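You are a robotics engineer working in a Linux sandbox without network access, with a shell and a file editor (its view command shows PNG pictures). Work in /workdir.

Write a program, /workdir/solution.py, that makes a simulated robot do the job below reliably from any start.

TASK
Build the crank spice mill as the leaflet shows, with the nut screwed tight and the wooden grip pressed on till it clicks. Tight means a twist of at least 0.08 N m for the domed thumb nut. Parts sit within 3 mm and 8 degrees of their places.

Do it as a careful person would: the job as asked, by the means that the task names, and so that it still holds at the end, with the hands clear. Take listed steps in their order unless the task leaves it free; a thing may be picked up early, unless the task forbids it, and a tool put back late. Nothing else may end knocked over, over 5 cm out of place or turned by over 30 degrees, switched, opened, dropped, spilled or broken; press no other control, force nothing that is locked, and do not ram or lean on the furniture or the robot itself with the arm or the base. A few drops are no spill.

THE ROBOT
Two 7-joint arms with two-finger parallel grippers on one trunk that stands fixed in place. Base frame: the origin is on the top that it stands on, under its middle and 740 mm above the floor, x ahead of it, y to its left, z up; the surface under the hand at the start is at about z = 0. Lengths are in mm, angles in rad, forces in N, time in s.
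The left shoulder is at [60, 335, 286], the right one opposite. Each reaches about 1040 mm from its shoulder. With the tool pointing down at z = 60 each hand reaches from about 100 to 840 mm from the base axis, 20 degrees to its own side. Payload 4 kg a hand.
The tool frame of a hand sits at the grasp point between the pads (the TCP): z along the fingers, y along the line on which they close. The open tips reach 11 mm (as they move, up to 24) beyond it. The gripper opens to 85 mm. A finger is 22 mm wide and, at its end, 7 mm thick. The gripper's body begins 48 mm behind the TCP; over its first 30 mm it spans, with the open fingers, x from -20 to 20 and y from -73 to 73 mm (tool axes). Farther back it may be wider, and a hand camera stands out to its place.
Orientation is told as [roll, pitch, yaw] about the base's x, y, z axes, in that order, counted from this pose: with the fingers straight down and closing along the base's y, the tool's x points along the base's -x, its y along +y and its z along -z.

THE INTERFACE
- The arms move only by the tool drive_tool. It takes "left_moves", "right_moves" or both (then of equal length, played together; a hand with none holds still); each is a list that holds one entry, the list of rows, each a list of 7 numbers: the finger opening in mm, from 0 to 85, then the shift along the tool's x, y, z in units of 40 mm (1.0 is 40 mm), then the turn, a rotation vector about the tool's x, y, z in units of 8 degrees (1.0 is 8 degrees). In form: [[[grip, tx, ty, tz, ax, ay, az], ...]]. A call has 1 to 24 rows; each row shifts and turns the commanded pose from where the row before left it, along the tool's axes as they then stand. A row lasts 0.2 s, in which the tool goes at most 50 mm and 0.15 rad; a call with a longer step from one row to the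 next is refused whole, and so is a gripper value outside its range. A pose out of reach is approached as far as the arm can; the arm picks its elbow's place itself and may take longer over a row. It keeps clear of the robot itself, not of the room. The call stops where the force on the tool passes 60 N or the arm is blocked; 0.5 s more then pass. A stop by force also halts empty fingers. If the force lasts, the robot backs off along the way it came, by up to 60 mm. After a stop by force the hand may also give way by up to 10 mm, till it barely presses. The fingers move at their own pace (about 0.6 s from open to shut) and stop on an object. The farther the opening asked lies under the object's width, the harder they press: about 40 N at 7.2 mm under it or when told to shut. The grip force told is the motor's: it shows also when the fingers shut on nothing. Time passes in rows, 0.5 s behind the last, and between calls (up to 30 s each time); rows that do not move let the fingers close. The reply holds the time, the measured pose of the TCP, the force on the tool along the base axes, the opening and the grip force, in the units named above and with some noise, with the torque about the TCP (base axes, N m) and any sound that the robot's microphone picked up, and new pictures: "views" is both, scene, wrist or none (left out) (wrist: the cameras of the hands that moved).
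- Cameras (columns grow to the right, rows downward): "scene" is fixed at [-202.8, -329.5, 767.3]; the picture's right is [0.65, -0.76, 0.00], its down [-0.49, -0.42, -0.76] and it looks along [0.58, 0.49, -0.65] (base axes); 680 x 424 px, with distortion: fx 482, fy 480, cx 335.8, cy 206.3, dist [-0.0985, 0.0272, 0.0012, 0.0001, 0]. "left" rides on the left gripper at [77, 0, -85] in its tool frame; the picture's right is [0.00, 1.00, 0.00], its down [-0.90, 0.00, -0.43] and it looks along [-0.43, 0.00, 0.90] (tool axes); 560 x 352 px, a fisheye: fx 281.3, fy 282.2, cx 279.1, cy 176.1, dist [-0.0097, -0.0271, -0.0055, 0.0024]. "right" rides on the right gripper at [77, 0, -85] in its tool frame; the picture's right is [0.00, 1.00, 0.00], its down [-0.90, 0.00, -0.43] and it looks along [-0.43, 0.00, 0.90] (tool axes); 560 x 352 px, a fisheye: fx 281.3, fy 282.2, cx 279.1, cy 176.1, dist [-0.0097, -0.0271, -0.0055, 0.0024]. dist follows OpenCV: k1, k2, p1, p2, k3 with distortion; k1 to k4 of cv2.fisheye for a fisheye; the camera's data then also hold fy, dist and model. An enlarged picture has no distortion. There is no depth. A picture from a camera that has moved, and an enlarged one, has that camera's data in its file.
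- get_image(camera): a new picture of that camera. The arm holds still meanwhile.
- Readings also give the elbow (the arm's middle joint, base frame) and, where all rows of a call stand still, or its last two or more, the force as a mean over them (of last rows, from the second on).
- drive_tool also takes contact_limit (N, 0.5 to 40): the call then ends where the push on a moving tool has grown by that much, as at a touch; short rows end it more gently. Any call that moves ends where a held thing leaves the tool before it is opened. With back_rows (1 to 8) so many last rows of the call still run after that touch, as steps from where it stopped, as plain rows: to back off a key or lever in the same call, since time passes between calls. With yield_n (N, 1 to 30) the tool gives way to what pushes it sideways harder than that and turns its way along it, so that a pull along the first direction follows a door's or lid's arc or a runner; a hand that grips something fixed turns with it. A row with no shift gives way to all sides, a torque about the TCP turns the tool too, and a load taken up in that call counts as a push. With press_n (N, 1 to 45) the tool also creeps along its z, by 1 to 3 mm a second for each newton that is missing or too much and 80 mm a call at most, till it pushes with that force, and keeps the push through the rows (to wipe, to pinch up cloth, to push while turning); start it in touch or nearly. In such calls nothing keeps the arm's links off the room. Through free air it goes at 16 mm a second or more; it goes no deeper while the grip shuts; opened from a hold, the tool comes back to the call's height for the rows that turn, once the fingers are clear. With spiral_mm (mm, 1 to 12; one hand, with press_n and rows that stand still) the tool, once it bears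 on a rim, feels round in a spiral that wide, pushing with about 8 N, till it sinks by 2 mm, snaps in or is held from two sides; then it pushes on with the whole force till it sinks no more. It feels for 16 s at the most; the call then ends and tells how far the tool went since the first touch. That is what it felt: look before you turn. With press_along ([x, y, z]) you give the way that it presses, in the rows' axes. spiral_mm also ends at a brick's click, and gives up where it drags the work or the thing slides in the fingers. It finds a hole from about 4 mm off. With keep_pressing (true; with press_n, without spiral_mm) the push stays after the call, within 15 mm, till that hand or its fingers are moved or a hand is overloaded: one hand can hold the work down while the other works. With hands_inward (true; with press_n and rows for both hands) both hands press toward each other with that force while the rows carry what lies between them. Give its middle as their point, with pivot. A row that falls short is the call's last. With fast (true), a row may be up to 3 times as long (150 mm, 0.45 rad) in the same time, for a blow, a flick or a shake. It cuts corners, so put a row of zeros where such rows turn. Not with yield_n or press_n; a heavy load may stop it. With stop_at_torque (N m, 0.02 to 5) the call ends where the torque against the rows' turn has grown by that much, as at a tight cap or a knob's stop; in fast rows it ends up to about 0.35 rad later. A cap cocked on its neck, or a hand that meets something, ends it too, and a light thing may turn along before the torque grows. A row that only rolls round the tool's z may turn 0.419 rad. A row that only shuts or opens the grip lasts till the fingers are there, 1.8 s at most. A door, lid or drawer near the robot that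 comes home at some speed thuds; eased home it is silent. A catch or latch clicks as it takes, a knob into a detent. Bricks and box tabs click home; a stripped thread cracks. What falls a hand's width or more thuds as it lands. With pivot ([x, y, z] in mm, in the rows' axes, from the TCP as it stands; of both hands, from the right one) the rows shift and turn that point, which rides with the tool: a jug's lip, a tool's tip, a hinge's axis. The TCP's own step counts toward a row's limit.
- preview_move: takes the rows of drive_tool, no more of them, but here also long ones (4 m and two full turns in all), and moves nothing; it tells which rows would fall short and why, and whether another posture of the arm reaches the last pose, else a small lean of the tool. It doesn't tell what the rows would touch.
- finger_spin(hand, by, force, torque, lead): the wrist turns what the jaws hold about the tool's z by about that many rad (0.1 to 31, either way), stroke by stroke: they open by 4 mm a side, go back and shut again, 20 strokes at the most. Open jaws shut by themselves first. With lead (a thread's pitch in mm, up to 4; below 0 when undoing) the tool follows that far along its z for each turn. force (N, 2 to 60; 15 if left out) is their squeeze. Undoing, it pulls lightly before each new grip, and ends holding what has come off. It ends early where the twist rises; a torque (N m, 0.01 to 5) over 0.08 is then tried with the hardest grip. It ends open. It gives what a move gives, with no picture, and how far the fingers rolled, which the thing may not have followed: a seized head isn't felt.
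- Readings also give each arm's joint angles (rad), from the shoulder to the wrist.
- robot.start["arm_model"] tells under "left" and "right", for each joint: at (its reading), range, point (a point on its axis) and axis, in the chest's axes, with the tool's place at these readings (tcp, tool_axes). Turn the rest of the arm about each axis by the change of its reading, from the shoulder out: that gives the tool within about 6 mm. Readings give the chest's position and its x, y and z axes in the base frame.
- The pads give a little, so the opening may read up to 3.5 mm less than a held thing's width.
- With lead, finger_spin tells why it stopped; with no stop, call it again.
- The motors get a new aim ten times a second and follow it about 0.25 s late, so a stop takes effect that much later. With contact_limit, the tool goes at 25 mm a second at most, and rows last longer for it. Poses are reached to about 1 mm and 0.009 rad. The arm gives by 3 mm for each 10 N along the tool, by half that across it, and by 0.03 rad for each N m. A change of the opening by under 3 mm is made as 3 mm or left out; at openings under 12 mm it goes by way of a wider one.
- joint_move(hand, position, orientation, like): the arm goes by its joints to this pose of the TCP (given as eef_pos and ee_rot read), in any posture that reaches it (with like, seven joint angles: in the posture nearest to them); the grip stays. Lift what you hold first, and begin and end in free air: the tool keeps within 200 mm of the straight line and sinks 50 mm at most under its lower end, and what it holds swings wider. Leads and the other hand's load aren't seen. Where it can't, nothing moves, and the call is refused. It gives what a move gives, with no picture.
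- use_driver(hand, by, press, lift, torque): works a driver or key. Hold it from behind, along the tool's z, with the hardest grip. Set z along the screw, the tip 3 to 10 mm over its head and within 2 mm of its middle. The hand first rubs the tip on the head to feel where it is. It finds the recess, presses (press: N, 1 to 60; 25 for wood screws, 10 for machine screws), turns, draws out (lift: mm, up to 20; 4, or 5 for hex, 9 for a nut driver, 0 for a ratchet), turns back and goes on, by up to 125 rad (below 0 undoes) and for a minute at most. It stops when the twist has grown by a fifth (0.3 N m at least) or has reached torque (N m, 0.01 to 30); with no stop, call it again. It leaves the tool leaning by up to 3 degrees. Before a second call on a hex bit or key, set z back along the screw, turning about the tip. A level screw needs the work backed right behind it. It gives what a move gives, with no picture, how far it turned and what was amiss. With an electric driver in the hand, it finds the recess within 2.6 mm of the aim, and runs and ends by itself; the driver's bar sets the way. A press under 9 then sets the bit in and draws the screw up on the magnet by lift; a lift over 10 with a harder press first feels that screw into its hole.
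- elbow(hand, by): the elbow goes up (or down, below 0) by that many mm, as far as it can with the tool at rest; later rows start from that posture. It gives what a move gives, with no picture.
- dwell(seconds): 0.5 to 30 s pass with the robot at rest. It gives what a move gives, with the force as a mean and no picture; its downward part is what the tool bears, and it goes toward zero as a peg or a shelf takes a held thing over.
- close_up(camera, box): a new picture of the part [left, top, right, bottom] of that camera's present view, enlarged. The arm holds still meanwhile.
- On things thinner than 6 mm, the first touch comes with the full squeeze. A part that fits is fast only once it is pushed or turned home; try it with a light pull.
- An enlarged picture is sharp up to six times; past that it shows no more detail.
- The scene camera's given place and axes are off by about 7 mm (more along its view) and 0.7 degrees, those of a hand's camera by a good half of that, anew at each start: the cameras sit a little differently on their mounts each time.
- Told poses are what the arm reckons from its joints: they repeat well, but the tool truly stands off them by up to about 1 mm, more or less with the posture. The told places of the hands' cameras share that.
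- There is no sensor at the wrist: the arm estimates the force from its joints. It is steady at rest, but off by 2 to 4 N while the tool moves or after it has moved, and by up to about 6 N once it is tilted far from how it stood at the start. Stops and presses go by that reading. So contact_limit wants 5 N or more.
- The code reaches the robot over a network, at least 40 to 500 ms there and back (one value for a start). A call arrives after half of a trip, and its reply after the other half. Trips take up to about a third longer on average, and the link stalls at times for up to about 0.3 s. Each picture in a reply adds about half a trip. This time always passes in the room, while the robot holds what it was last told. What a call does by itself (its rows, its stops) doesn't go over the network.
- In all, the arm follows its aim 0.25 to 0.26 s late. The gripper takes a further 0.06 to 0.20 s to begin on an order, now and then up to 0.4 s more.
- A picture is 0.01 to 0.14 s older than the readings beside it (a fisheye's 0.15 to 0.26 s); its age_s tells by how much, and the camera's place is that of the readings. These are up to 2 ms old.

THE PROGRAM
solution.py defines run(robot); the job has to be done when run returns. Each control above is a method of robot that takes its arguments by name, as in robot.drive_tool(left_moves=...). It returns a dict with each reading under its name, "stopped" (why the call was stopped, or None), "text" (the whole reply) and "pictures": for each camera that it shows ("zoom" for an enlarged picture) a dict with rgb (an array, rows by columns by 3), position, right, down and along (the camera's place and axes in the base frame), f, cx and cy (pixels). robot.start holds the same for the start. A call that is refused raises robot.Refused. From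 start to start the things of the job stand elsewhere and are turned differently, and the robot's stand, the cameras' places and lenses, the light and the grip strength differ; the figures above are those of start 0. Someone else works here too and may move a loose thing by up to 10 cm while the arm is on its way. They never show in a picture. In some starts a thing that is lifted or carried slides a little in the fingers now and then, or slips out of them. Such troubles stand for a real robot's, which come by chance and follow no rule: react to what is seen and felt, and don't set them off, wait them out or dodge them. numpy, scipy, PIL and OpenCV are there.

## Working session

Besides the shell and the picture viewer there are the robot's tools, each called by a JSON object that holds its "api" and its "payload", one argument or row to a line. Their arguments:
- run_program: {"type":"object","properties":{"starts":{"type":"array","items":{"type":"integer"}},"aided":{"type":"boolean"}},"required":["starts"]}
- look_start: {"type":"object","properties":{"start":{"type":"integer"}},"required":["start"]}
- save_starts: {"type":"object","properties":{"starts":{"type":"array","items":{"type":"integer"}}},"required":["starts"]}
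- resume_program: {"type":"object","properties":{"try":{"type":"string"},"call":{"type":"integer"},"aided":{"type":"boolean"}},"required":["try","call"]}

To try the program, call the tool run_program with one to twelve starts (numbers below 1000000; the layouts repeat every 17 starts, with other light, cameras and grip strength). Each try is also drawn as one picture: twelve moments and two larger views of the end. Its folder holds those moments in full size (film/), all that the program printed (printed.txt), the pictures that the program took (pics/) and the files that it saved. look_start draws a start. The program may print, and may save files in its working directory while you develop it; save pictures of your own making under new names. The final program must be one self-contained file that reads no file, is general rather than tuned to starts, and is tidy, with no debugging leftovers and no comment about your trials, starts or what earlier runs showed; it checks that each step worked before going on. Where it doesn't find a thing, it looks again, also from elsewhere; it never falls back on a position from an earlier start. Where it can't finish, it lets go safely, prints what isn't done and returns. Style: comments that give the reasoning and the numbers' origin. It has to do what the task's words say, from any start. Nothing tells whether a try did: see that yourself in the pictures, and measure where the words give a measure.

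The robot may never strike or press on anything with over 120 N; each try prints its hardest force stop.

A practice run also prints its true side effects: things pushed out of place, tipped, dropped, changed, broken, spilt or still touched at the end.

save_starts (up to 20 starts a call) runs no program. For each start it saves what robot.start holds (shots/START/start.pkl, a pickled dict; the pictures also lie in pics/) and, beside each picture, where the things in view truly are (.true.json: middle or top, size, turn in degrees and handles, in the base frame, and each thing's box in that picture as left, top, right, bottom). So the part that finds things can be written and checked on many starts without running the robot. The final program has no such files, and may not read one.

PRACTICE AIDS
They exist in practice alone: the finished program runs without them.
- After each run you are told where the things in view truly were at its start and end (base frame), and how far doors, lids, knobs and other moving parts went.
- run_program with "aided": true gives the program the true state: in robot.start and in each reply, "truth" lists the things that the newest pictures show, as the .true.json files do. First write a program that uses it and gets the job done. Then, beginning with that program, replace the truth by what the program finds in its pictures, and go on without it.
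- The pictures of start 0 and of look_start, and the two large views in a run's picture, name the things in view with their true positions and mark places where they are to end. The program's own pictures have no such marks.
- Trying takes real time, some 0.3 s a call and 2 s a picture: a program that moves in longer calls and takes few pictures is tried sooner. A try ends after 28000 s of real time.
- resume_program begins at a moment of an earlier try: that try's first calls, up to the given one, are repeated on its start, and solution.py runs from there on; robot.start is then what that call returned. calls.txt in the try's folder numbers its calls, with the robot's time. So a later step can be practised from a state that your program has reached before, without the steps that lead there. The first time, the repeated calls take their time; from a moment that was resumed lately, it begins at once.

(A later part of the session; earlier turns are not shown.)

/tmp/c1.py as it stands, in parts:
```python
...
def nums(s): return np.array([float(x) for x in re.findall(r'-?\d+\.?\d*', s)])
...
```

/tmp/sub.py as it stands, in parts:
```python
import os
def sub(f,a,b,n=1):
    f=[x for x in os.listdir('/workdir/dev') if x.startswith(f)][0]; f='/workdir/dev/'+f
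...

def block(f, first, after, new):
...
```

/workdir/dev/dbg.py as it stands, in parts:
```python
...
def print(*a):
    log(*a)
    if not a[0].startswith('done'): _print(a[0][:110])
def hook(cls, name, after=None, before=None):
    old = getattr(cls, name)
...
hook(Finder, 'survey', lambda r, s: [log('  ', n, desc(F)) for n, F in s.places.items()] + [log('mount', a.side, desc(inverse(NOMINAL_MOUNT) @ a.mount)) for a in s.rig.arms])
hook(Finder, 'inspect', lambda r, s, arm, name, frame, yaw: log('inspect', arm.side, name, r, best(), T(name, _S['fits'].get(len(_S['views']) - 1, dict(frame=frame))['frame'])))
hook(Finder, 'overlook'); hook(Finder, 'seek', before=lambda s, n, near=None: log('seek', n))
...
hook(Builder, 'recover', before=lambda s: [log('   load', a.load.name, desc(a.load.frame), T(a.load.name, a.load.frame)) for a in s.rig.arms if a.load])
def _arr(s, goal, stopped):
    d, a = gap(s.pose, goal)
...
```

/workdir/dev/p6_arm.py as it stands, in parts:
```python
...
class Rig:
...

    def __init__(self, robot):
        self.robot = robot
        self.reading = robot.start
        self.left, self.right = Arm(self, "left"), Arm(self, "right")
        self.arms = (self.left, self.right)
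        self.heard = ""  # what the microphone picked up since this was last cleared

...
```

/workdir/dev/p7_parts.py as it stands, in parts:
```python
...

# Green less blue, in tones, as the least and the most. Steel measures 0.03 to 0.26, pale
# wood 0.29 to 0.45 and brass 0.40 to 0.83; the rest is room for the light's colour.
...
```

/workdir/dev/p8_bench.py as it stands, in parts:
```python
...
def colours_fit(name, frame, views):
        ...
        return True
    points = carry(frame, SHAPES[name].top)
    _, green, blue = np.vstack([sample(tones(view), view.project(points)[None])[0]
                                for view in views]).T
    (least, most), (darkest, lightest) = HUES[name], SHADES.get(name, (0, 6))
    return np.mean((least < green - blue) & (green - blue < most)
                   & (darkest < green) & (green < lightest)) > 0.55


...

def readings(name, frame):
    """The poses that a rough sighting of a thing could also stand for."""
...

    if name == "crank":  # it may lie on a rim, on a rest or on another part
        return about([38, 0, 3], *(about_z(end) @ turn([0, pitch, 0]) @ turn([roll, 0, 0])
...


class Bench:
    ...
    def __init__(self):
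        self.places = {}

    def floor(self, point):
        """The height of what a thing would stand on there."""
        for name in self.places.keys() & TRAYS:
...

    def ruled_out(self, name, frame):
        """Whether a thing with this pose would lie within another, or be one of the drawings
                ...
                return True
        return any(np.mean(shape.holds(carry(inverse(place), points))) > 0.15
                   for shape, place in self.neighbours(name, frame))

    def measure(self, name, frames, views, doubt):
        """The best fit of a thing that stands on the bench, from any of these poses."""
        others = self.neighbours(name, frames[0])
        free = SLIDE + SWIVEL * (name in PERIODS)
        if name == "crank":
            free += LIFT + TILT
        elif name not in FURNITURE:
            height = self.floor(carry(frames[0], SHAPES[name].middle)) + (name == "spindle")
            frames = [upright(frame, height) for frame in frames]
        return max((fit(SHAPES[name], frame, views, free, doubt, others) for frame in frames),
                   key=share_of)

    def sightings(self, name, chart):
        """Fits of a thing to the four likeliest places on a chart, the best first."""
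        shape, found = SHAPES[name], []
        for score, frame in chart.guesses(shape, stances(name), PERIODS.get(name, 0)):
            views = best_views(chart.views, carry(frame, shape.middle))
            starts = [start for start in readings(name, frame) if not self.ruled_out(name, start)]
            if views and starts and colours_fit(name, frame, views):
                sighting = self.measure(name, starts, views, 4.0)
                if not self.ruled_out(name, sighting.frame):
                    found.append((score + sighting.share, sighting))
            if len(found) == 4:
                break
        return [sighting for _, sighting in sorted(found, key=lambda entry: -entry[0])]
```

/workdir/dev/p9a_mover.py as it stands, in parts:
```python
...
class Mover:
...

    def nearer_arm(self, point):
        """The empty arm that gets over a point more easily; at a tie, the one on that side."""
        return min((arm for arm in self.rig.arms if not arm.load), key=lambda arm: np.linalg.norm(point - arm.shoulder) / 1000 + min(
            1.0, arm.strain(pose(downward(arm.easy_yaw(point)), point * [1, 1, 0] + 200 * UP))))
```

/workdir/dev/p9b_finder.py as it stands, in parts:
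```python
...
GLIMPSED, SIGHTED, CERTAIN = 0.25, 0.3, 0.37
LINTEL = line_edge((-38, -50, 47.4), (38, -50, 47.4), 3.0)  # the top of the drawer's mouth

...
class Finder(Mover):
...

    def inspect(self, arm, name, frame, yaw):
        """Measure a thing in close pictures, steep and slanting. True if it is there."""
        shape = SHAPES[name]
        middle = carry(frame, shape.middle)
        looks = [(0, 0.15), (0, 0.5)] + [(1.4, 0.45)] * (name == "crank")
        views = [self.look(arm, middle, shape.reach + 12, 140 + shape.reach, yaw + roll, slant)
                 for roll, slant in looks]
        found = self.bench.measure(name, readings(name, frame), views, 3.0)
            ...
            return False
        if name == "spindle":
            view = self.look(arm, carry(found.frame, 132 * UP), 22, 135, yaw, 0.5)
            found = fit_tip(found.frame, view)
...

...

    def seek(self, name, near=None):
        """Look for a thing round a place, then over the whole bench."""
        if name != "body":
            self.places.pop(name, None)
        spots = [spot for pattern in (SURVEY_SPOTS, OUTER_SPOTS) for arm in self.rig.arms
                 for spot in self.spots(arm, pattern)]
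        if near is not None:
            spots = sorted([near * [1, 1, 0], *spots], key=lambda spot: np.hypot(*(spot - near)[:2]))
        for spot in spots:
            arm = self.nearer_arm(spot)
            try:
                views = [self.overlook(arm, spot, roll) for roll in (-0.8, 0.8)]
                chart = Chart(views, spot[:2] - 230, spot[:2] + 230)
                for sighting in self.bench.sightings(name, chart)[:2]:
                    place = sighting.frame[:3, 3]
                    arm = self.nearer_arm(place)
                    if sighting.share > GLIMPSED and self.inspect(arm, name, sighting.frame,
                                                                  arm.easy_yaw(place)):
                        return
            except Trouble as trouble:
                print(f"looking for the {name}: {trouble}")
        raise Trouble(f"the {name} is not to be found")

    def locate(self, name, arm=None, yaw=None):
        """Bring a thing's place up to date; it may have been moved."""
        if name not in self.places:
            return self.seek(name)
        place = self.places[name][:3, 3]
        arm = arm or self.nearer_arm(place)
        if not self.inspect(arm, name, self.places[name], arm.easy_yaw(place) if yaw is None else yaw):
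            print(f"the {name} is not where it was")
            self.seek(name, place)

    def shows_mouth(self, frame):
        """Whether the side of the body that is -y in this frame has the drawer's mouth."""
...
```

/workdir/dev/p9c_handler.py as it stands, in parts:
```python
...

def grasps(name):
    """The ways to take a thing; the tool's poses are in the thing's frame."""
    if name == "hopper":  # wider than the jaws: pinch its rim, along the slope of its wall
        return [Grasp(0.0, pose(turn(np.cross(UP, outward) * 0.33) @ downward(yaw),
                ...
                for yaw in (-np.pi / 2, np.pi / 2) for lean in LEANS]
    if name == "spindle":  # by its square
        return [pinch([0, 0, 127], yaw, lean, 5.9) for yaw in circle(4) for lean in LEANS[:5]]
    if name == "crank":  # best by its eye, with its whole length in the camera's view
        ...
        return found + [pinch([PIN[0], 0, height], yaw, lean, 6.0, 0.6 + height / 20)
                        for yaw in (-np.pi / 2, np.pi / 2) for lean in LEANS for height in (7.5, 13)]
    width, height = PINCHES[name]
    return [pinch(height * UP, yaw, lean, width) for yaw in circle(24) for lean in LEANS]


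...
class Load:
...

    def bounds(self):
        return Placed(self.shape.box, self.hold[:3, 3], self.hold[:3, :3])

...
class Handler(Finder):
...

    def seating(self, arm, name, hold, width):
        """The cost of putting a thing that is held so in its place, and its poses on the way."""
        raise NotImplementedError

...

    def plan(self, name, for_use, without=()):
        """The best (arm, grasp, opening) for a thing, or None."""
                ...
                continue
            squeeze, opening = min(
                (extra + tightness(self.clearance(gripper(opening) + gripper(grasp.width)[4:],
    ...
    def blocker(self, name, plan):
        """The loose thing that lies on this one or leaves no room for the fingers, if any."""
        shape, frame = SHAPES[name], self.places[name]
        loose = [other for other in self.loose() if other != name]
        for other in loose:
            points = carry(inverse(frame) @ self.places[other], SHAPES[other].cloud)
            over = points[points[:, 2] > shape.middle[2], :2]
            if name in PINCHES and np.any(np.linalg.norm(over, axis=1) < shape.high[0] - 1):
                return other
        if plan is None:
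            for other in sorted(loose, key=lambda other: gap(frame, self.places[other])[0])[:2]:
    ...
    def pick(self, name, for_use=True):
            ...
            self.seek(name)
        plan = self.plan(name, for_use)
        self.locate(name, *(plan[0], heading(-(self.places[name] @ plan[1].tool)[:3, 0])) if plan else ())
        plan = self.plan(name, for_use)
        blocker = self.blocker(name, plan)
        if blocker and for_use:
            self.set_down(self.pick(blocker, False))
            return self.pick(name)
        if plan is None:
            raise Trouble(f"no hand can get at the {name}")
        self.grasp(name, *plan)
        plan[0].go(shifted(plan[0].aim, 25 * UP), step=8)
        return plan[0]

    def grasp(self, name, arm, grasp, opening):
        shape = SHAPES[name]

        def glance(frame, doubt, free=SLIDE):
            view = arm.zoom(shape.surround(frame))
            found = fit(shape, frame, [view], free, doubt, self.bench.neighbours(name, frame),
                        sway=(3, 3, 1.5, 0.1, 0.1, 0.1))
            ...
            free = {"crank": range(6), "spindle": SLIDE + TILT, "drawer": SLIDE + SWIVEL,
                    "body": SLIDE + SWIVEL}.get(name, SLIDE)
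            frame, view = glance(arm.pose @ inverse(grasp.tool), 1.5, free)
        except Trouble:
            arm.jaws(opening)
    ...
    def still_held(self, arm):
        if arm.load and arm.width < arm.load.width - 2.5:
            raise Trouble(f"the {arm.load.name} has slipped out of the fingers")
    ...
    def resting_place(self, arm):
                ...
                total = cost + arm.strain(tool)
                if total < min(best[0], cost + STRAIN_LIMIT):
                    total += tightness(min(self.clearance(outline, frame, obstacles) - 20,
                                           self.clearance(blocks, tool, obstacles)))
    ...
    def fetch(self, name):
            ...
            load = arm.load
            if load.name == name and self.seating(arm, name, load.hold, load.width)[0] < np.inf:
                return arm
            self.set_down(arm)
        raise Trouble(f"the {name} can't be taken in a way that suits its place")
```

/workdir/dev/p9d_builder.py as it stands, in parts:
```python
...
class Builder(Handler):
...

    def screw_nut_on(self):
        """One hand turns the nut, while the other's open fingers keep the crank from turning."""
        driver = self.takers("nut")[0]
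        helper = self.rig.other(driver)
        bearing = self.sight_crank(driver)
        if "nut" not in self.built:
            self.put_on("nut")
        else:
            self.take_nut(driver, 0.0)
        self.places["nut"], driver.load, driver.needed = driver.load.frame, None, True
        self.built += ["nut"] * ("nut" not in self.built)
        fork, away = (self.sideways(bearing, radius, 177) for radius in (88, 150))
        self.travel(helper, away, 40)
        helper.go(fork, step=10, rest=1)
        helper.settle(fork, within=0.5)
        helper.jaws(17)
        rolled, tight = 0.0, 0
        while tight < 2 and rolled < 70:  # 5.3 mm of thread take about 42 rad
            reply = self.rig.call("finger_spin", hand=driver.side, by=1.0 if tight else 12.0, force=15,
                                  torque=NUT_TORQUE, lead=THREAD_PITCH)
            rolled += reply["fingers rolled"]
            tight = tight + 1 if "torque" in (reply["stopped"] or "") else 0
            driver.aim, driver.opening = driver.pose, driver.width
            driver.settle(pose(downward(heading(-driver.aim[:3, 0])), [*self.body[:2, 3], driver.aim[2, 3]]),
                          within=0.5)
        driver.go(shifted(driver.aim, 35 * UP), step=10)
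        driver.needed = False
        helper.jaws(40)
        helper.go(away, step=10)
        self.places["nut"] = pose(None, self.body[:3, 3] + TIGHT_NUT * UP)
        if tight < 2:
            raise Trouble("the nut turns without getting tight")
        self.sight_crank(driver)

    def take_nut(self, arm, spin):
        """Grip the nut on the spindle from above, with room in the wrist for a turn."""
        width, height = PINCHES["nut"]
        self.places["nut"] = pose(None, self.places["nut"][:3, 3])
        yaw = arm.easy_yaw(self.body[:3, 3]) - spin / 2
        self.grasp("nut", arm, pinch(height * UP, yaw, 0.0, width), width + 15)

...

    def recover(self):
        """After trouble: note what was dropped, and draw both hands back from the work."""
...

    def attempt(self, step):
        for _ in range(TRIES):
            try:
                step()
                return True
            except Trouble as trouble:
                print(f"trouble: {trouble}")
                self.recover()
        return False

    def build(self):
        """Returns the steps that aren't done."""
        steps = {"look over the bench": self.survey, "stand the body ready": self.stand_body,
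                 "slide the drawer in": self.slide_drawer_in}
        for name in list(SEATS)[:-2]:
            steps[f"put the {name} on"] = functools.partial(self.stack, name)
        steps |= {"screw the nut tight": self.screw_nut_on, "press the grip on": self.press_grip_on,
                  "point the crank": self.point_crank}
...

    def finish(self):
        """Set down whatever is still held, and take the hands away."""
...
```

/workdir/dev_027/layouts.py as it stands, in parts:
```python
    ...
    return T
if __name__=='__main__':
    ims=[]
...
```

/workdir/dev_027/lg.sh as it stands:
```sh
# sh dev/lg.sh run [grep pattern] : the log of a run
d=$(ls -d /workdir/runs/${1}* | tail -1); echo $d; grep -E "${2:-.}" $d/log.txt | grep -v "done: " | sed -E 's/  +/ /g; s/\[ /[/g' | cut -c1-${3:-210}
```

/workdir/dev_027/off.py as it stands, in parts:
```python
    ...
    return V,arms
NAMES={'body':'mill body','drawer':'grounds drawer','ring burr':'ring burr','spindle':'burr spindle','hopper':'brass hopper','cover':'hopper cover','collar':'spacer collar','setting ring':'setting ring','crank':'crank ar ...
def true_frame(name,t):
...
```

```bash
cd /workdir; cat > /tmp/q.py <<'E'
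exec(open('/workdir/dev/off.py').read())
from layouts import truths
for s in range(17):
    T=truths(s); L=T['leaflet']['centre']; foot=L[0]-68
    P={n:np.array(T[k]['centre']) for n,k in NAMES.items() if k in T and n not in FURNITURE}
    print(s,'foot',round(foot),'body',P['body'][:2].round(),'max behind',max((round(p[0]-foot),n) for n,p in P.items()),'y',min(round(p[1]-L[1]) for p in P.values()),max(round(p[1]-L[1]) for p in P.values()),'minx',min(round(p[0]) for p in P.values()))
E
OMP_NUM_THREADS=1 python3 /tmp/q.py; cat runs/028_start13/calls.txt | sed -n '1,6p' | cut -c1-200; python3 - <<'E'
import pickle
st=pickle.load(open('/workdir/shots/0/start.pkl','rb')); print(st.keys()); print(st['arm_model']['right'])
E
```

```text
0 foot 556 body [433. 171.] max behind (-66, 'crank') y -284 373 minx 226
1 foot 572 body [ 353. -101.] max behind (-124, 'crank') y -284 366 minx 222
2 foot 574 body [ 370. -104.] max behind (-63, 'crank') y -337 291 minx 149
3 foot 568 body [ 440. -131.] max behind (-79, 'crank') y -283 265 minx 207
4 foot 568 body [319.  72.] max behind (-95, 'crank') y -293 336 minx 141
5 foot 466 body [291. 194.] max behind (-90, 'spindle') y -303 270 minx 4
6 foot 578 body [ 407. -102.] max behind (-102, 'spindle') y -310 302 minx 168
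7 foot 577 body [397.  95.] max behind (-101, 'spindle') y -289 284 minx 142
8 foot 576 body [345. 169.] max behind (-81, 'crank') y -327 276 minx 186
9 foot 568 body [376. -83.] max behind (-69, 'crank') y -298 290 minx 134
10 foot 564 body [ 411. -142.] max behind (-56, 'crank') y -292 305 minx 229
11 foot 518 body [371.  91.] max behind (-143, 'spindle') y -283 347 minx 156
12 foot 522 body [330. 255.] max behind (-107, 'spindle') y -265 358 minx 203
13 foot 575 body [ 371. -116.] max behind (-143, 'spindle') y -306 390 minx 253
14 foot 568 body [ 365. -110.] max behind (-118, 'spindle') y -323 337 minx 170
15 foot 579 body [318.  90.] max behind (-147, 'spindle') y -303 291 minx 180
16 foot 527 body [314. -89.] max behind (-106, 'spindle') y -298 336 minx 169
1 0.2 s get_image
2 1.4 s get_image
3 4.9 s drive_tool
4 7.4 s drive_tool
5 15.6 s joint_move
6 17.0 s drive_tool
dict_keys(['stopped', 'text', 'time', 'left_eef_pos', 'left_ee_rot', 'left_force', 'left_wrist_torque', 'left_grip_width', 'left_grasp_force', 'left_joint angles', 'left_elbow', 'right_eef_pos', 'right_ee_rot', 'right_force', 'right_wrist_torque', 'right_grip_width', 'right_grasp_force', 'right_joint angles', 'right_elbow', 'chest position', 'chest axes', 'pictures', 'arm_model'])
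{'at': [0.82764, 0.38013, 0.00017, 1.31249, 0.00035, 1.44932, 2.31466], 'range': [[-3.05433, 3.05433], [-2.19911, 2.19911], [-3.05433, 3.05433], [0.03491, 2.53073], [-3.05433, 3.05433], [-2.04204, 2.04204], [-3.05433, 3.05433]], 'point': [[60.0, -330.0, -128.3], [64.0, -333.6, 0.0], [121.5, -280.5, 195.4], [169.6, -218.7, 390.8], [304.9, -62.1, 365.4], [375.9, 15.5, 352.6], [375.8, 15.5, 185.1]], 'axis': [[0.0, 0.0, 1.0], [-0.7363, 0.6766, 0.0], [-0.251, -0.2732, -0.9286], [-0.7363, 0.6767, 0.0], [-0.6717, -0.7308, 0.1215], [-0.7363, 0.6766, -0.0003], [0.0, 0.0004, 1.0]], 'slides': [False, False, False, False, False, False, False], 'tcp': [375.8, 15.5, 43.1], 'tool_axes': [[-1.0, -0.0006, 0.0], [-0.0006, 1.0, -0.0004], [0.0, -0.0004, -1.0]]}
```

```bash
cd /workdir; cp -r dev dev_028b; cat > /tmp/e6.py <<'E'
exec(open('/tmp/sub.py').read())
# ---- parts
sub('p7', '''# Green less blue, in tones''', '''# By what angle a turned part leans when it has toppled over, from the slope of its outline.
TOPPLED = {"ring burr": 1.5, "spindle": 1.655, "hopper": 1.18, "collar": 1.57,
           "setting ring": 1.57, "nut": 1.57, "grip": 1.48}

# Green less blue, in tones''')
# ---- bench
sub('p8', '''    points = carry(frame, SHAPES[name].top)
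    _, green, blue''', '''    points = carry(frame, SHAPES[name].top)
    if tilt(frame) > 0.9:  # it lies on its side
        points = carry(frame, SHAPES[name].cloud)
        points = points[points[:, 2] >= np.percentile(points[:, 2], 75)]
    _, green, blue''')
block('p8', 'def readings(', '    if name == "crank":  # it may lie on a rim', '''def toppled_stances(name):
    """The ways in which a thing may lie after a fall, beside those."""
    turns = [(0, TOPPLED[name], 0)] if name in TOPPLED else []
    turns += [(-1.7, 0, 0), (1.7, 0, 0)] * (name == "crank")
    frames = [pose(turn(vector)) for vector in turns]
    return [shifted(frame, (3 - carry(frame, SHAPES[name].cloud)[:, 2].min()) * UP)
            for frame in frames]


def readings(name, frame):
    """The poses that a rough sighting of a thing could also stand for."""
    def about(point, *turns):
        return [frame @ pose(rotation, point) @ pose(None, np.negative(point))
                for rotation in turns]

''')
sub('p8', '''        self.places = {}

''', '''        self.places = {}
        self.upset = set()  # the things that may have fallen or been knocked over

''')
block('p8', '    def ruled_out(', '        return any(np.mean(shape.holds', '''    def landing(self, name, frame):
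        """The pose in which a thing that falls straight down from this one first strikes."""
        while True:
            points = carry(frame, SHAPES[name].cloud)
            if points[:, 2].min() < self.floor(points.mean(axis=0)) + 1 or any(
                    shape.holds(carry(inverse(place), points), 1.2).any()
                    for shape, place in self.neighbours(name, frame)):
                return frame
            frame = shifted(frame, -UP)

    def ruled_out(self, name, frame):
        """Whether a thing with this pose would lie within another or off the bench, or be one
        of the drawings on the leaflet. That stands right behind the body and faces the robot."""
        if name == "leaflet":
            behind, aside, _ = frame[:3, 3] - self.places["body"][:3, 3]
            return behind < 80 or abs(aside) > 70 or frame[0, 1] < np.cos(0.2)
        if name in TRAYS:
            rim = carry(frame, SHAPES[name].cloud[::20])
            return np.mean([self.floor(point) > 0 for point in rim]) > 0.1
        points = carry(frame, SHAPES[name].top)
        if "leaflet" in self.places:
            aside, behind, _ = carry(inverse(self.places["leaflet"]), points.mean(axis=0))
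            if abs(aside) > 540 or behind > (15 if abs(aside) < SHAPES["leaflet"].high[0] else 80):
                return True
''')
block('p8', '    def measure(', '            views = best_views(chart', '''    def measure(self, name, frames, views, doubt):
        """The best fit of a thing that lies on the bench, from any of these poses."""
        shape, others = SHAPES[name], self.neighbours(name, frames[0])
        free, starts = SLIDE + SWIVEL * (name in PERIODS), frames
        if name == "crank":
            free += LIFT + TILT
        elif name not in FURNITURE:  # the spindle's socket holds it 1 mm over the floor
            height = self.floor(carry(frames[0], shape.middle)) + (name == "spindle")
            starts = [upright(frame, height) for frame in frames]
        fits = [fit(shape, start, views, free, doubt, others) for start in starts]
        if name in self.upset and name != "crank":  # it may lean on a rim or on another part
            for frame, lean in itertools.product(frames, [0 * UP, *map(level, circle(6))]):
                middle = carry(frame, shape.middle)
                rise = 0.15 * shape.reach * np.linalg.norm(lean)
                start = pose(turn(0.22 * lean), middle + rise * UP) @ shifted(frame, -middle)
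                fits.append(fit(shape, start, views, range(6), doubt, others))
                fits[-1].share -= 0.06  # with more freedoms any shape fits a little better
        return max(fits, key=share_of)

    def sightings(self, name, chart):
        """Fits of a thing to the four likeliest places on a chart, the best first."""
        shape, found = SHAPES[name], []
        guesses = list(chart.guesses(shape, stances(name), PERIODS.get(name, 0)))
        if name in self.upset and toppled_stances(name):
            guesses += chart.guesses(shape, toppled_stances(name), 2 * np.pi)
        for score, frame in sorted(guesses, key=lambda guess: -guess[0]):
''')
# ---- finder
sub('p9b', '''        looks = [(0, 0.15), (0, 0.5)] + [(1.4, 0.45)] * (name == "crank")''',
 '''        looks = [(0, 0.15), (0, 0.5)]
        if name == "crank" or name in self.bench.upset:  # a free pose needs a third side
            looks.append((1.4, 0.45))''')
sub('p9b', '''        if name == "spindle":
            view''', '''        if name == "spindle" and tilt(found.frame) < ASKEW:
            view''')
sub('p9b', '''LINTEL =''', '''ASKEW = 0.1  # the tilt from which a thing no longer counts as standing
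LINTEL =''')
block('p9b', '    def seek(', '    def shows_mouth', '''    def seek(self, name, near=None):
        """Look for a thing round a place, then over the whole bench and also lying over."""
        if name != "body":
            self.places.pop(name, None)
        spots = [spot for pattern in (SURVEY_SPOTS, OUTER_SPOTS) for arm in self.rig.arms
                 for spot in self.spots(arm, pattern)]
        if near is not None:
            spots = [near * [1, 1, 0], *sorted(spots, key=lambda spot: np.hypot(*(spot - near)[:2]))]
        for spot in spots:
            try:
                if self.seek_round(name, spot):
                    return
            except Trouble as trouble:
                print(f"looking for the {name}: {trouble}")
                self.recover()
            if name not in ("body", *FURNITURE):
                self.bench.upset.add(name)
        raise Trouble(f"the {name} is not to be found")

    def seek_round(self, name, spot):
        views = [self.overlook(self.nearer_arm(spot), spot, roll) for roll in (-0.8, 0.8)]
        chart = Chart(views, spot[:2] - 230, spot[:2] + 230)
        return any(sighting.share > GLIMPSED and self.inspect(name, sighting.frame)
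                   for sighting in self.bench.sightings(name, chart)[:2])

    def locate(self, name, arm=None, yaw=None):
        """Bring a thing's place up to date; it may have been moved."""
        if name not in self.places:
            self.seek(name)
        elif not self.inspect(name, self.places[name], arm, yaw):
            print(f"the {name} is not where it was")
            self.seek(name, self.places[name][:3, 3])

''')
sub('p9b', '''    def inspect(self, arm, name, frame, yaw):''', '''    def inspect(self, name, frame, arm=None, yaw=None):''')
sub('p9b', '''        middle = carry(frame, shape.middle)
        looks''', '''        middle = carry(frame, shape.middle)
        arm = arm or self.nearer_arm(middle)
        yaw = arm.easy_yaw(middle) if yaw is None else yaw
        looks''')
sub('dbg', '''lambda r, s, arm, name, frame, yaw: log('inspect', arm.side, name''', '''lambda r, s, name, frame, *a: log('inspect', _S['views'][-1]['side'], name''')
# ---- mover
block('p9a', '    def nearer_arm(', None, '''    def nearer_arm(self, point):
        """The empty arm that gets over a point more easily; at a tie, the one on that side."""
        def cost(arm):
            over = pose(downward(arm.easy_yaw(point)), point * [1, 1, 0] + 200 * UP)
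            return np.linalg.norm(point - arm.shoulder) / 1000 + min(1.0, arm.strain(over))
        return min((arm for arm in self.rig.arms if not arm.load), key=cost)

    def recover(self):
        """After trouble: note what was dropped, and draw both hands back from the work."""
        for arm in self.rig.arms:
            arm.needed = False
            if arm.load and arm.load.lost():
                self.places[arm.load.name] = self.bench.landing(arm.load.name, arm.load.frame)
                self.bench.upset.add(arm.load.name)
                arm.load = None
            if arm.aim[2, 2] > -0.3:  # a level hand leaves the crank backward
                arm.jaws(66)
                arm.drive(arm.aim @ pose(None, [0, 0, -60]), step=10)
            elif arm.aim[2, 3] < PARK_HEIGHT - 5:
                arm.drive(shifted(arm.aim, (PARK_HEIGHT - arm.aim[2, 3]) * UP), step=15)
        for arm in self.parks:
            if arm.turned_over():
                self.draw_in(arm)
                arm.swing(self.parks[arm])

''')
# ---- handler
sub('p9c', '''def grasps(name):
    """The ways to take a thing; the tool's poses are in the thing's frame."""
''', '''def grasps(name, toppled=False):
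    """The ways to take a thing; the tool's poses are in the thing's frame. One that lies on its
    side is taken half way between its axis and the vertical, so that it can be stood up."""
    leans = (-0.8, 0.8) if toppled else LEANS
''')
sub('p9c', '''    if name == "spindle":  # by its square
''', '''    if name == "spindle" and toppled:  # by its shaft, where that is well off the bench
        return [pinch([0, 0, 62], yaw, lean, 8.0) for yaw in circle(24) for lean in leans]
    if name == "spindle":  # by its square
''')
sub('p9c', '''for yaw in (-np.pi / 2, np.pi / 2) for lean in LEANS for height in (7.5, 13)]''',
 '''for yaw in (-np.pi / 2, np.pi / 2) for lean in leans
                        for height in (7.5, 13)]''')
sub('p9c', '''for yaw in circle(24) for lean in LEANS]''', '''for yaw in circle(24) for lean in leans]''')
sub('p9c', '''    def bounds(self):''', '''    def lost(self):
        return self.arm.width < self.width - 2.5

    def bounds(self):''')
sub('p9c', '''        if arm.load and arm.width < arm.load.width - 2.5:''', '''        if arm.load and arm.load.lost():''')
sub('p9c', '''    def seating(self, arm, name, hold, width):
        """The cost''', '''    def __init__(self, robot):
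        super().__init__(robot)
        self.tried = []  # the grasps of the present step, as (arm, the tool's pose)

    def seating(self, arm, name, hold, width):
        """The cost''')
block('p9c', '    def plan(', '            squeeze, opening = min(', '''    def reaching(self, arm, tool):
        """The cost of taking something with the tool there: near, upright grasps are best, and
        one that has just been tried gives way to others."""
        if arm.strain(tool) > STRAIN_LIMIT:
            return np.inf
        gaps = [gap(tool, earlier) for other, earlier in self.tried if other is arm]
        return (arm.strain(tool) + np.hypot(*(tool[:3, 3] - arm.shoulder)[:2]) / 1000
                + 2 * max(0, np.arccos(np.clip(-tool[2, 2], -1, 1)) - 0.7)
                + sum(0.6 if angle < 0.4 else 0.2 for distance, angle in gaps if distance < 50))

    def plan(self, name, for_use, without=()):
        """The best (arm, grasp, opening) for a thing, or None."""
        frame, best = self.places[name], (np.inf, None)
        toppled = tilt(frame) > 0.9
        obstacles = {arm: self.obstacles(arm, (name, *without)) for arm in self.rig.arms}
        options = [(grasp.cost + self.reaching(arm, frame @ grasp.tool)
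                    + 3 * toppled * abs((frame @ grasp.tool)[2, 1]), arm, grasp)
                   for arm in self.rig.arms for grasp in grasps(name, toppled)]
        for cost, arm, grasp in sorted(options, key=cost_of):
            if cost >= best[0]:
                break
            tool = frame @ grasp.tool
            lack = max(0, 0.6 - self.headroom(gripper(grasp.width), tool))
            if lack > 9 * toppled:  # a toppled thing may be taken nearer to the pads' edges
                continue
            tool = shifted(tool, lack * UP)
            grasp = grasp._replace(tool=inverse(frame) @ tool)
''')
block('p9c', '        shape, frame = SHAPES[name], self.places[name]\n        loose', '        if plan is None:', '''        shape, frame = SHAPES[name], self.places[name]
        loose = [other for other in self.loose() if other != name]
        for other in loose if name in PINCHES else ():
            points = carry(self.places[other], SHAPES[other].cloud) - carry(frame, shape.middle)
            if np.any(np.linalg.norm(points[points[:, 2] > 0, :2], axis=1) < shape.high[0] - 1):
                return other
''')
block('p9c', '        plan = self.plan(name, for_use)\n        self.locate', '    def grasp(', '''        plan = self.plan(name, for_use)
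        if plan:  # measure it with the camera of the hand that takes it, and from the same side
            self.locate(name, plan[0], heading(-(self.places[name] @ plan[1].tool)[:3, 0]))
        else:
            self.locate(name)
        plan = self.plan(name, for_use)
        blocker = self.blocker(name, plan)
        if blocker and for_use:
            self.set_down(self.pick(blocker, False))
            return self.pick(name)
        if plan is None:
            raise Trouble(f"no hand can get at the {name}")
        arm, grasp, opening = plan
        self.tried.append((arm, self.places[name] @ grasp.tool))
        self.grasp(name, arm, grasp, opening)
        arm.go(shifted(arm.aim, 25 * UP), step=8)
        return arm

''')
sub('p9c', '''                    "body": SLIDE + SWIVEL}.get(name, SLIDE)
''', '''                    "body": SLIDE + SWIVEL}.get(name, SLIDE)
            free = range(6) if tilt(self.places[name]) > ASKEW else free
''')
sub('p9c', '''                if total < min(best[0], cost + STRAIN_LIMIT):
''', '''                if total < min(best[0], cost + STRAIN_LIMIT) and self.headroom(blocks, tool) > 0:
''')
sub('p9c', '''            if load.name == name and self.seating(arm, name, load.hold, load.width)[0] < np.inf:
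                return arm
''', '''            # What lay askew is measured better once it has been stood up, if it can stand.
            steady = tilt(load.home) < ASKEW or name in ("spindle", "crank")
            if (load.name == name and steady
                    and self.seating(arm, name, load.hold, load.width)[0] < np.inf):
                return arm
''')
# ---- builder
block('p9d', '    def recover(', '    def build(', '''    def attempt(self, step):
        """Try a step till it works. True if it did."""
        self.tried.clear()
        for count in range(TRIES):
            try:
                if count:
                    self.recover()
                for arm in self.rig.arms:  # a hold that has failed twice is given up
                    if count == 2 and arm.load and arm.load.name != "spindle":
                        self.set_down(arm)
                step()
                return True
            except Trouble as trouble:
                print(f"trouble: {trouble}")
        return False

''')
block('p9d', '    def finish(', None, '''    def let_go(self, arm):
        """Set down what a hand holds: on a free place, or else on whatever lies under it."""
        if arm.load and not self.attempt(lambda: arm.load and self.set_down(arm)) and arm.load:
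            self.lower(arm, arm.load.frame[2, 3])
            self.release(arm)

    def finish(self, complete):
        """Leave the hands empty and clear of the work."""
        if not complete:
            self.attempt(self.recover)
            for arm in self.rig.arms:
                self.attempt(functools.partial(self.let_go, arm))
        for arm in self.parks:
            self.attempt(functools.partial(self.park, arm))


def run(robot):
    builder = Builder(robot)
    undone = builder.build()
    builder.finish(complete=not undone)
    print("not done: " + "; ".join(undone) if undone else "the mill is built")
''')
E
python3 /tmp/e6.py && sh dev/mk.sh && grep -n "recover" dev/dbg.py | cut -c1-120
```

```text
77:hook(Builder, 'recover', before=_rec)
78:hook(Builder, 'recover', before=lambda s: [log('   load', a.load.name, desc(a.load.frame), T(a.load.name, a.load.fram
```

```bash
cd /workdir; cat > /tmp/e7.py <<'E'
exec(open('/tmp/sub.py').read())
sub('dbg', '''    log(*a)
    if not a[0]''', '''    log(*a)
    if a[0].startswith(('trouble', 'looking for')): _rec(_S['b'])
    if not a[0]''')
block('dbg', "hook(Builder, 'recover', before=_rec)", "def _arr(", '''    for a in s.rig.arms:
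        if a.load: log('   load', a.load.name, desc(a.load.frame), T(a.load.name, a.load.frame))
hook(Bench, 'landing', lambda r, s, n, f: log('landing', n, desc(r), T(n, r)))
hook(Arm, 'swing', lambda r, s, g: log('swung', s.side, J(s)))
''')
block('p9d', '    def screw_nut_on(', '    def take_nut(', '''    def screw_nut_on(self):
        """One hand turns the nut, while the other's open fingers keep the crank from turning."""
        driver = self.takers("nut")[0]
        helper = self.rig.other(driver)
        bearing = self.sight_crank(driver)
        if "nut" in self.built:
            self.take_nut(driver, 0.0)
        else:
            self.put_on("nut")
            self.built.append("nut")
        self.places["nut"], driver.load, driver.needed = driver.load.frame, None, True
        fork, away = (self.sideways(bearing, radius, 177) for radius in (88, 150))
        try:
            self.travel(helper, away, 40)
            helper.go(fork, step=10, rest=1)
            helper.settle(fork, within=0.5)
            helper.jaws(17)
            tight = self.tighten(driver)
        finally:
            driver.jaws(PINCHES["nut"][0] + 11)
        driver.go(shifted(driver.aim, 35 * UP), step=10)
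        driver.needed = False
        helper.jaws(40)
        helper.go(away, step=10)
        if not tight:
            raise Trouble("the nut turns without getting tight")
        self.places["nut"] = pose(None, self.body[:3, 3] + TIGHT_NUT * UP)
        self.sight_crank(driver)

    def tighten(self, arm):
        """Spin the nut down. True once it has stood the torque twice running."""
        rolled, stops = 0.0, 0
        while stops < 2 and rolled < 70:  # 5.3 mm of thread take about 42 rad
            reply = self.rig.call("finger_spin", hand=arm.side, by=1.0 if stops else 12.0,
                                  force=15, torque=NUT_TORQUE, lead=THREAD_PITCH)
            rolled += max(1.0, reply["fingers rolled"])
            stops = stops + 1 if "torque" in (reply["stopped"] or "") else 0
            arm.aim, arm.opening = arm.pose, arm.width
            on_axis = [*self.body[:2, 3], arm.aim[2, 3]]
            arm.settle(pose(downward(heading(-arm.aim[:3, 0])), on_axis), within=0.5)
        return stops == 2

''')
E
python3 /tmp/e7.py && sh dev/mk.sh
cat > dev/kin.py <<'E'
"""kinematic dry run: python3 dev/kin.py layout... ; vision is replaced by the truth"""
exec(open('/workdir/dev/off.py').read())
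from layouts import truths
import re, traceback
W={}
class Refused(Exception): pass
class Fake:
    Refused=Refused
    def __init__(s,st):
        s.start=st; s.r={k:v for k,v in st.items() if k!='pictures'}; s.r['text']=''; s.t=0; s.n=0; s.worst=(0,''); s.stop={'left':0,'right':0}; s.notes=[]
    def put(s,side,F,first=False):
        a=getattr(s.b.rig,side); q,stretch=a.posture(F)
        old=np.array(s.r[side+'_joint angles'])*a.mirror
        if not first: q[6]=old[6]+wrap(q[6]-old[6])
        s.r[side+'_eef_pos']=F[:3,3].tolist(); s.r[side+'_ee_rot']=Rotation.from_matrix(F[:3,:3]@FINGERS_DOWN).as_euler('xyz').tolist(); s.r[side+'_joint angles']=(q*a.mirror).tolist()
        if s.swung>=2:
            st=max(a.strain(F),(abs(q[6])-2.1)/.7)
            if st>s.worst[0]: s.worst=(round(st,2),side,W.get('step'),F[:3,3].round().tolist(),q.round(1).tolist(),round(stretch))
    swung=0
    def reply(s,**k): s.n+=1; return dict(s.r,stopped=None,time=s.t,pictures={})|k
    def drive_tool(s,**k):
        for side in('left','right'):
            if side+'_moves' in k:
                F=pose(Rotation.from_euler('xyz',s.r[side+'_ee_rot']).as_matrix()@FINGERS_DOWN,s.r[side+'_eef_pos'])
                for row in k[side+'_moves'][0]:
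                    F=F@pose(turn(np.array(row[4:])*ROW_RAD),np.array(row[1:4])*ROW_MM); s.put(side,F); s.t+=.2
                    s.r[side+'_grip_width']=max(row[0],s.stop[side]) if row[0]<s.r[side+'_grip_width']+.01 else row[0]
                    if row[0]>s.stop[side]+3: pass
        s.t+=.9
        return s.reply(text='heard: snap')
    def joint_move(s,hand,position,orientation,like):
        s.put(hand,pose(Rotation.from_euler('xyz',orientation).as_matrix()@FINGERS_DOWN,position),True); s.swung+=1; return s.reply()
    def elbow(s,**k): return s.reply()
    def finger_spin(s,hand,**k): s.r[hand+'_grip_width']=31; return s.reply(stopped='torque',**{'fingers rolled':3})
class V:
    def __init__(s,arm): s.arm=arm; s.tool=arm.pose
Arm.snap=lambda s:V(s); Arm.zoom=lambda s,p:V(s)
def fit(shape,frame,views,*a,**k): return Fit(frame,[.7]*max(3,len(views)),[1]*max(3,len(views)))
colours_fit=lambda *a:True
class Chart:
    def __init__(s,*a): pass
Bench.sightings=lambda s,n,c:[Fit(W['T'][n],[.7],[1])]
Finder.first_sight=lambda s:W['T']['body']
_sm=Finder.shows_mouth
def shows_mouth(s,frame):
    middle=carry(frame,[0,-50,30]); s.look(s.nearer_arm(middle),middle,60,190,heading(frame[:3,1]),0.7)
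    return abs(wrap(heading(frame[:3,0])-heading((s.body if hasattr(s,'site') else W['T']['body'])[:3,0])))<.5
Finder.shows_mouth=shows_mouth
_g=Handler.grasp
def grasp(s,name,arm,g,o):
    s.rig.robot.stop[arm.side]=g.width; _g(s,name,arm,g,o); s.rig.robot.stop[arm.side]=g.width
    tool=arm.pose; W['picks'].append(f"{name[:4]}:{arm.side[0]}"+(f"{np.arccos(-tool[2,2].clip(-1,1)):.1f}" if tool[2,2]>-.94 else ''))
Handler.grasp=grasp
_r=Handler.release
def release(s,arm): s.rig.robot.stop[arm.side]=0; _r(s,arm)
Handler.release=release
def lower(s,arm,by,step=2.5):
    z=arm.load.frame[2,3]; n=arm.load.name; near=np.hypot(*(arm.load.frame-s.body)[:2,3])<(90 if n=='grip' else 10)
    floor=SEATS[n] if n in SEATS and near else 12 if n=='drawer' and by<2 else s.bench.floor(arm.load.frame[:3,3])
    arm.drive(shifted(arm.aim,-min(by,z-floor)*UP)); return True
Handler.lower=lower
_sd=Builder.sight_drawer
def sight_drawer(s):
    F=s.places['drawer']; _sd(s); s.places['drawer']=s.body@DRAWER_HOME if W.get('pushed') else F
    return 0 if W.get('pushed') else 43
Builder.sight_drawer=sight_drawer
_pd=Builder.push_drawer
def push_drawer(s):
    s.rig.robot.stop={'left':KNOB_WIDTH,'right':KNOB_WIDTH}; _pd(s); W['pushed']=1; s.rig.robot.stop={'left':0,'right':0}
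Builder.push_drawer=push_drawer
_at=Builder.attempt
def attempt(s,step): W['step']=getattr(step,'__name__',None) or str(step.args[0])[:12]; return _at(s,step)
Builder.attempt=attempt
_print=print
def print(*a):
    if not a[0].startswith('done'): W['msg'].append(f"{W['step']}: {a[0][:70]} @"+'<'.join(f.name for f in traceback.extract_tb(sys.exc_info()[2])[::-1][:4]))
def world(s):
    T=truths(s); P={}
    for n,k in NAMES.items():
        if k not in T: continue
        t=T[k]; F=true_frame(n,t)
        if n=='leaflet': F=pose(about_z(-np.pi/2),[t['centre'][0]-68,t['centre'][1],0])
        elif n in TRAYS or n=='body': F[2,3]=0
        elif n!='crank': F[2,3]=max(0,F[2,3])
        P[n]=F
    for d in sorted(glob.glob('/workdir/runs/02[7-9]_start*')):
        if int(d.split('start')[-1])%17==s:
            for l in open(d+'/log.txt'):
                if re.search(r'\]    crank \[',l):
                    br=re.findall(r'\[([^\]]*)\]',l); nums=lambda s: np.array([float(x) for x in re.findall(r'-?\d+\.?\d*', s)])
                    F=pose(Rotation.from_euler('xyz',np.radians(nums(br[2]))).as_matrix(), nums(br[1]))
                    if 'crank' not in P or np.linalg.norm(carry(F,SHAPES['crank'].middle)-T['crank arm']['centre'])<8: P['crank']=F
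    return P
def dry(s,change=None):
    W.clear(); W.update(T=world(s),msg=[],picks=[]); r=Fake(pickle.load(open(f'/workdir/shots/{s}/start.pkl','rb'))); b=r.b=Builder(r); t0=time.time()
    if change: change(W['T'],b)
    undone=b.build(); b.finish(not undone)
    _print(s,'OK' if not undone else 'UNDONE '+undone[0],f'{time.time()-t0:.0f}s calls {r.n} t {r.t:.0f}','worst',r.worst,'\n    ',' '.join(W['picks']),*['\n     ! '+m for m in dict.fromkeys(W['msg'])],flush=True)
if __name__=='__main__':
    for s in sys.argv[1:]: dry(int(s))
E
export OMP_NUM_THREADS=1; timeout 500 python3 dev/kin.py 0 2>&1 | tail -20
```

```text
/workdir/dev/p6_arm.py:26: UserWarning: Gimbal lock detected. Setting third angle to zero since it is not possible to uniquely determine all angles.
  self.reading = getattr(self.robot, control)(**arguments)
0 OK 86s calls 292 t 724 worst (np.float64(0.62), 'left', 'hopper', [380.0, 444.0, 273.0], [0.0, 0.1, 0.0, 2.0, -0.4, 1.1, 0.1], 421) 
     body:l draw:l draw:r ring:l spin:l hopp:l cove:l coll:l sett:l cran:r cran:l nut:l grip:l nut:l
```

```bash
cd /workdir; export OMP_NUM_THREADS=1; sed -i 's/^import re, traceback/import re, traceback, warnings; warnings.simplefilter("ignore")/; s/s.worst=(round(st,2)/s.worst=(round(float(st),2)/' dev/kin.py; (python3 dev/kin.py 1 3 5 7 9 11 13 15 > /tmp/k1.txt 2>&1 &) ; timeout 570 python3 dev/kin.py 2 4 6 8 10 12 14 16 > /tmp/k2.txt 2>&1; cat /tmp/k1.txt /tmp/k2.txt | cut -c1-220
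```

```text
1 OK 60s calls 274 t 714 worst (0.89, 'right', 'setting ring', [337.0, -403.0, 249.0], [-0.3, 0.0, 0.0, 2.0, -0.0, 1.1, 1.6], 396) 
     body:l draw:r ring:l spin:l hopp:l cove:r0.4 coll:r sett:r cran:r0.4 nut:r grip:r0.4 nut:r
3 OK 69s calls 271 t 696 worst (0.58, 'left', 'hopper', [369.0, 188.0, 273.0], [-0.1, 0.1, 0.0, 1.9, 0.4, 1.1, -0.1], 424) 
     body:l draw:l ring:r spin:l hopp:l cove:r coll:r sett:r cran:r nut:r grip:r0.6 nut:r
5 OK 84s calls 301 t 770 worst (6.89, 'right', 'stand_body', [243.0, 318.0, 135.0], [1.3, 1.0, 0.0, 0.7, -0.0, 1.4, 6.9], 692) 
     body:l draw:l0.4 draw:r ring:l0.6 spin:l hopp:l cove:r coll:r sett:r cran:r cran:l nut:l grip:l0.4 nut:l
7 OK 48s calls 278 t 711 worst (0.71, 'left', 'crank', [446.0, -48.0, 243.0], [-0.8, 0.9, 0.0, 0.7, -0.0, 1.9, 1.0], 692) 
     body:l draw:r draw:r ring:l0.6 spin:l hopp:l cove:r coll:r sett:r cran:l nut:r grip:r0.4 nut:r
9 OK 62s calls 269 t 694 worst (0.63, 'right', 'setting ring', [364.0, -386.0, 249.0], [-0.2, 0.1, 0.0, 2.0, -0.0, 1.1, 1.8], 413) 
     body:l draw:l ring:r spin:l hopp:l cove:r0.4 coll:r sett:r cran:r nut:r grip:r0.5 nut:r
11 OK 60s calls 303 t 783 worst (0.62, 'left', 'spindle', [375.0, 260.0, 277.0], [-0.2, 0.1, 0.0, 1.9, 0.0, 1.2, 1.7], 441) 
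     body:l draw:l0.4 draw:r ring:l0.6 spin:l hopp:l cove:l coll:r sett:r cran:l0.4 cran:l nut:r grip:r0.6 nut:r
13 OK 61s calls 297 t 788 worst (0.57, 'left', 'survey', [371.0, 285.0, 250.0], [-0.1, 0.1, 0.0, 2.0, 0.0, 1.1, 0.0], 417) 
     body:l draw:l ring:l spin:l hopp:l cove:r coll:r sett:r cran:r cran:l nut:r grip:r0.5 nut:r
15 OK 49s calls 302 t 793 worst (0.82, 'left', 'crank', [150.0, 108.0, 177.0], [-1.2, 0.0, 0.0, 2.3, -0.0, 0.8, -0.4], 313) 
     body:l draw:r ring:l0.5 spin:l hopp:l cove:r coll:r cran:r0.4 sett:l cran:l nut:r grip:r nut:r
2 OK 68s calls 286 t 753 worst (0.59, 'left', 'survey', [371.0, 297.0, 250.0], [-0.1, 0.1, 0.0, 2.0, 0.0, 1.1, 0.0], 416) 
     draw:l ring:r spin:l hopp:l cove:r coll:r sett:r cran:r cran:l nut:r grip:r0.6 nut:r
4 OK 60s calls 280 t 734 worst (0.62, 'left', 'hopper', [373.0, 348.0, 273.0], [-0.3, 0.1, 0.0, 2.0, -0.4, 1.2, 0.3], 421) 
     body:r draw:r ring:l0.4 spin:l hopp:l cove:r coll:r sett:r cran:r nut:r grip:r0.6 nut:r
6 OK 63s calls 269 t 692 worst (0.59, 'left', 'survey', [371.0, 299.0, 250.0], [-0.1, 0.1, 0.0, 2.0, 0.0, 1.1, 0.0], 416) 
     body:l draw:l ring:r spin:l hopp:l cove:r0.4 coll:r sett:r cran:r nut:r grip:r0.5 nut:r
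8 OK 62s calls 293 t 754 worst (0.61, 'left', 'slide_drawer_in', [293.0, 402.0, 164.0], [0.3, 0.1, 0.0, 2.3, -0.0, 0.7, -0.2], 308) 
     body:l draw:l draw:r ring:l0.4 spin:l hopp:l cove:r coll:r sett:r cran:r0.4 nut:l grip:l nut:l
10 OK 65s calls 271 t 704 worst (0.55, 'right', 'press_grip_on', [216.0, -412.0, 121.0], [-0.2, 0.2, 0.0, 2.4, 0.2, 0.8, 0.4], 280) 
     body:l draw:l ring:r spin:l hopp:l cove:r coll:r sett:r cran:r nut:r grip:r0.4 nut:r
12 UNDONE screw the nut tight 209s calls 584 t 1360 worst (3.48, 'right', 'slide_drawer_in', [139.0, 189.0, 24.0], [1.5, 0.8, 0.0, 1.7, 0.4, 0.5, -4.5], 482) 
     body:l draw:l0.4 draw:l0.4 draw:l0.4 draw:r draw:r ring:l spin:l hopp:l cove:l coll:l sett:l cran:l cran:r nut:r nut:l nut:r nut:l nut:r nut:l nut:r nut:l nut:r nut:l nut:r nut:l nut:r nut:l nut:r nut:l nut:r nut:l 
     ! slide_drawer_in: trouble: the drawer can't be taken in a way that suits its place @fetch<enter_drawer<slide_drawer_in<attempt 
     ! screw_nut_on: trouble: the nut can't be taken in a way that suits its place @fetch<put_on<screw_nut_on<attempt
```

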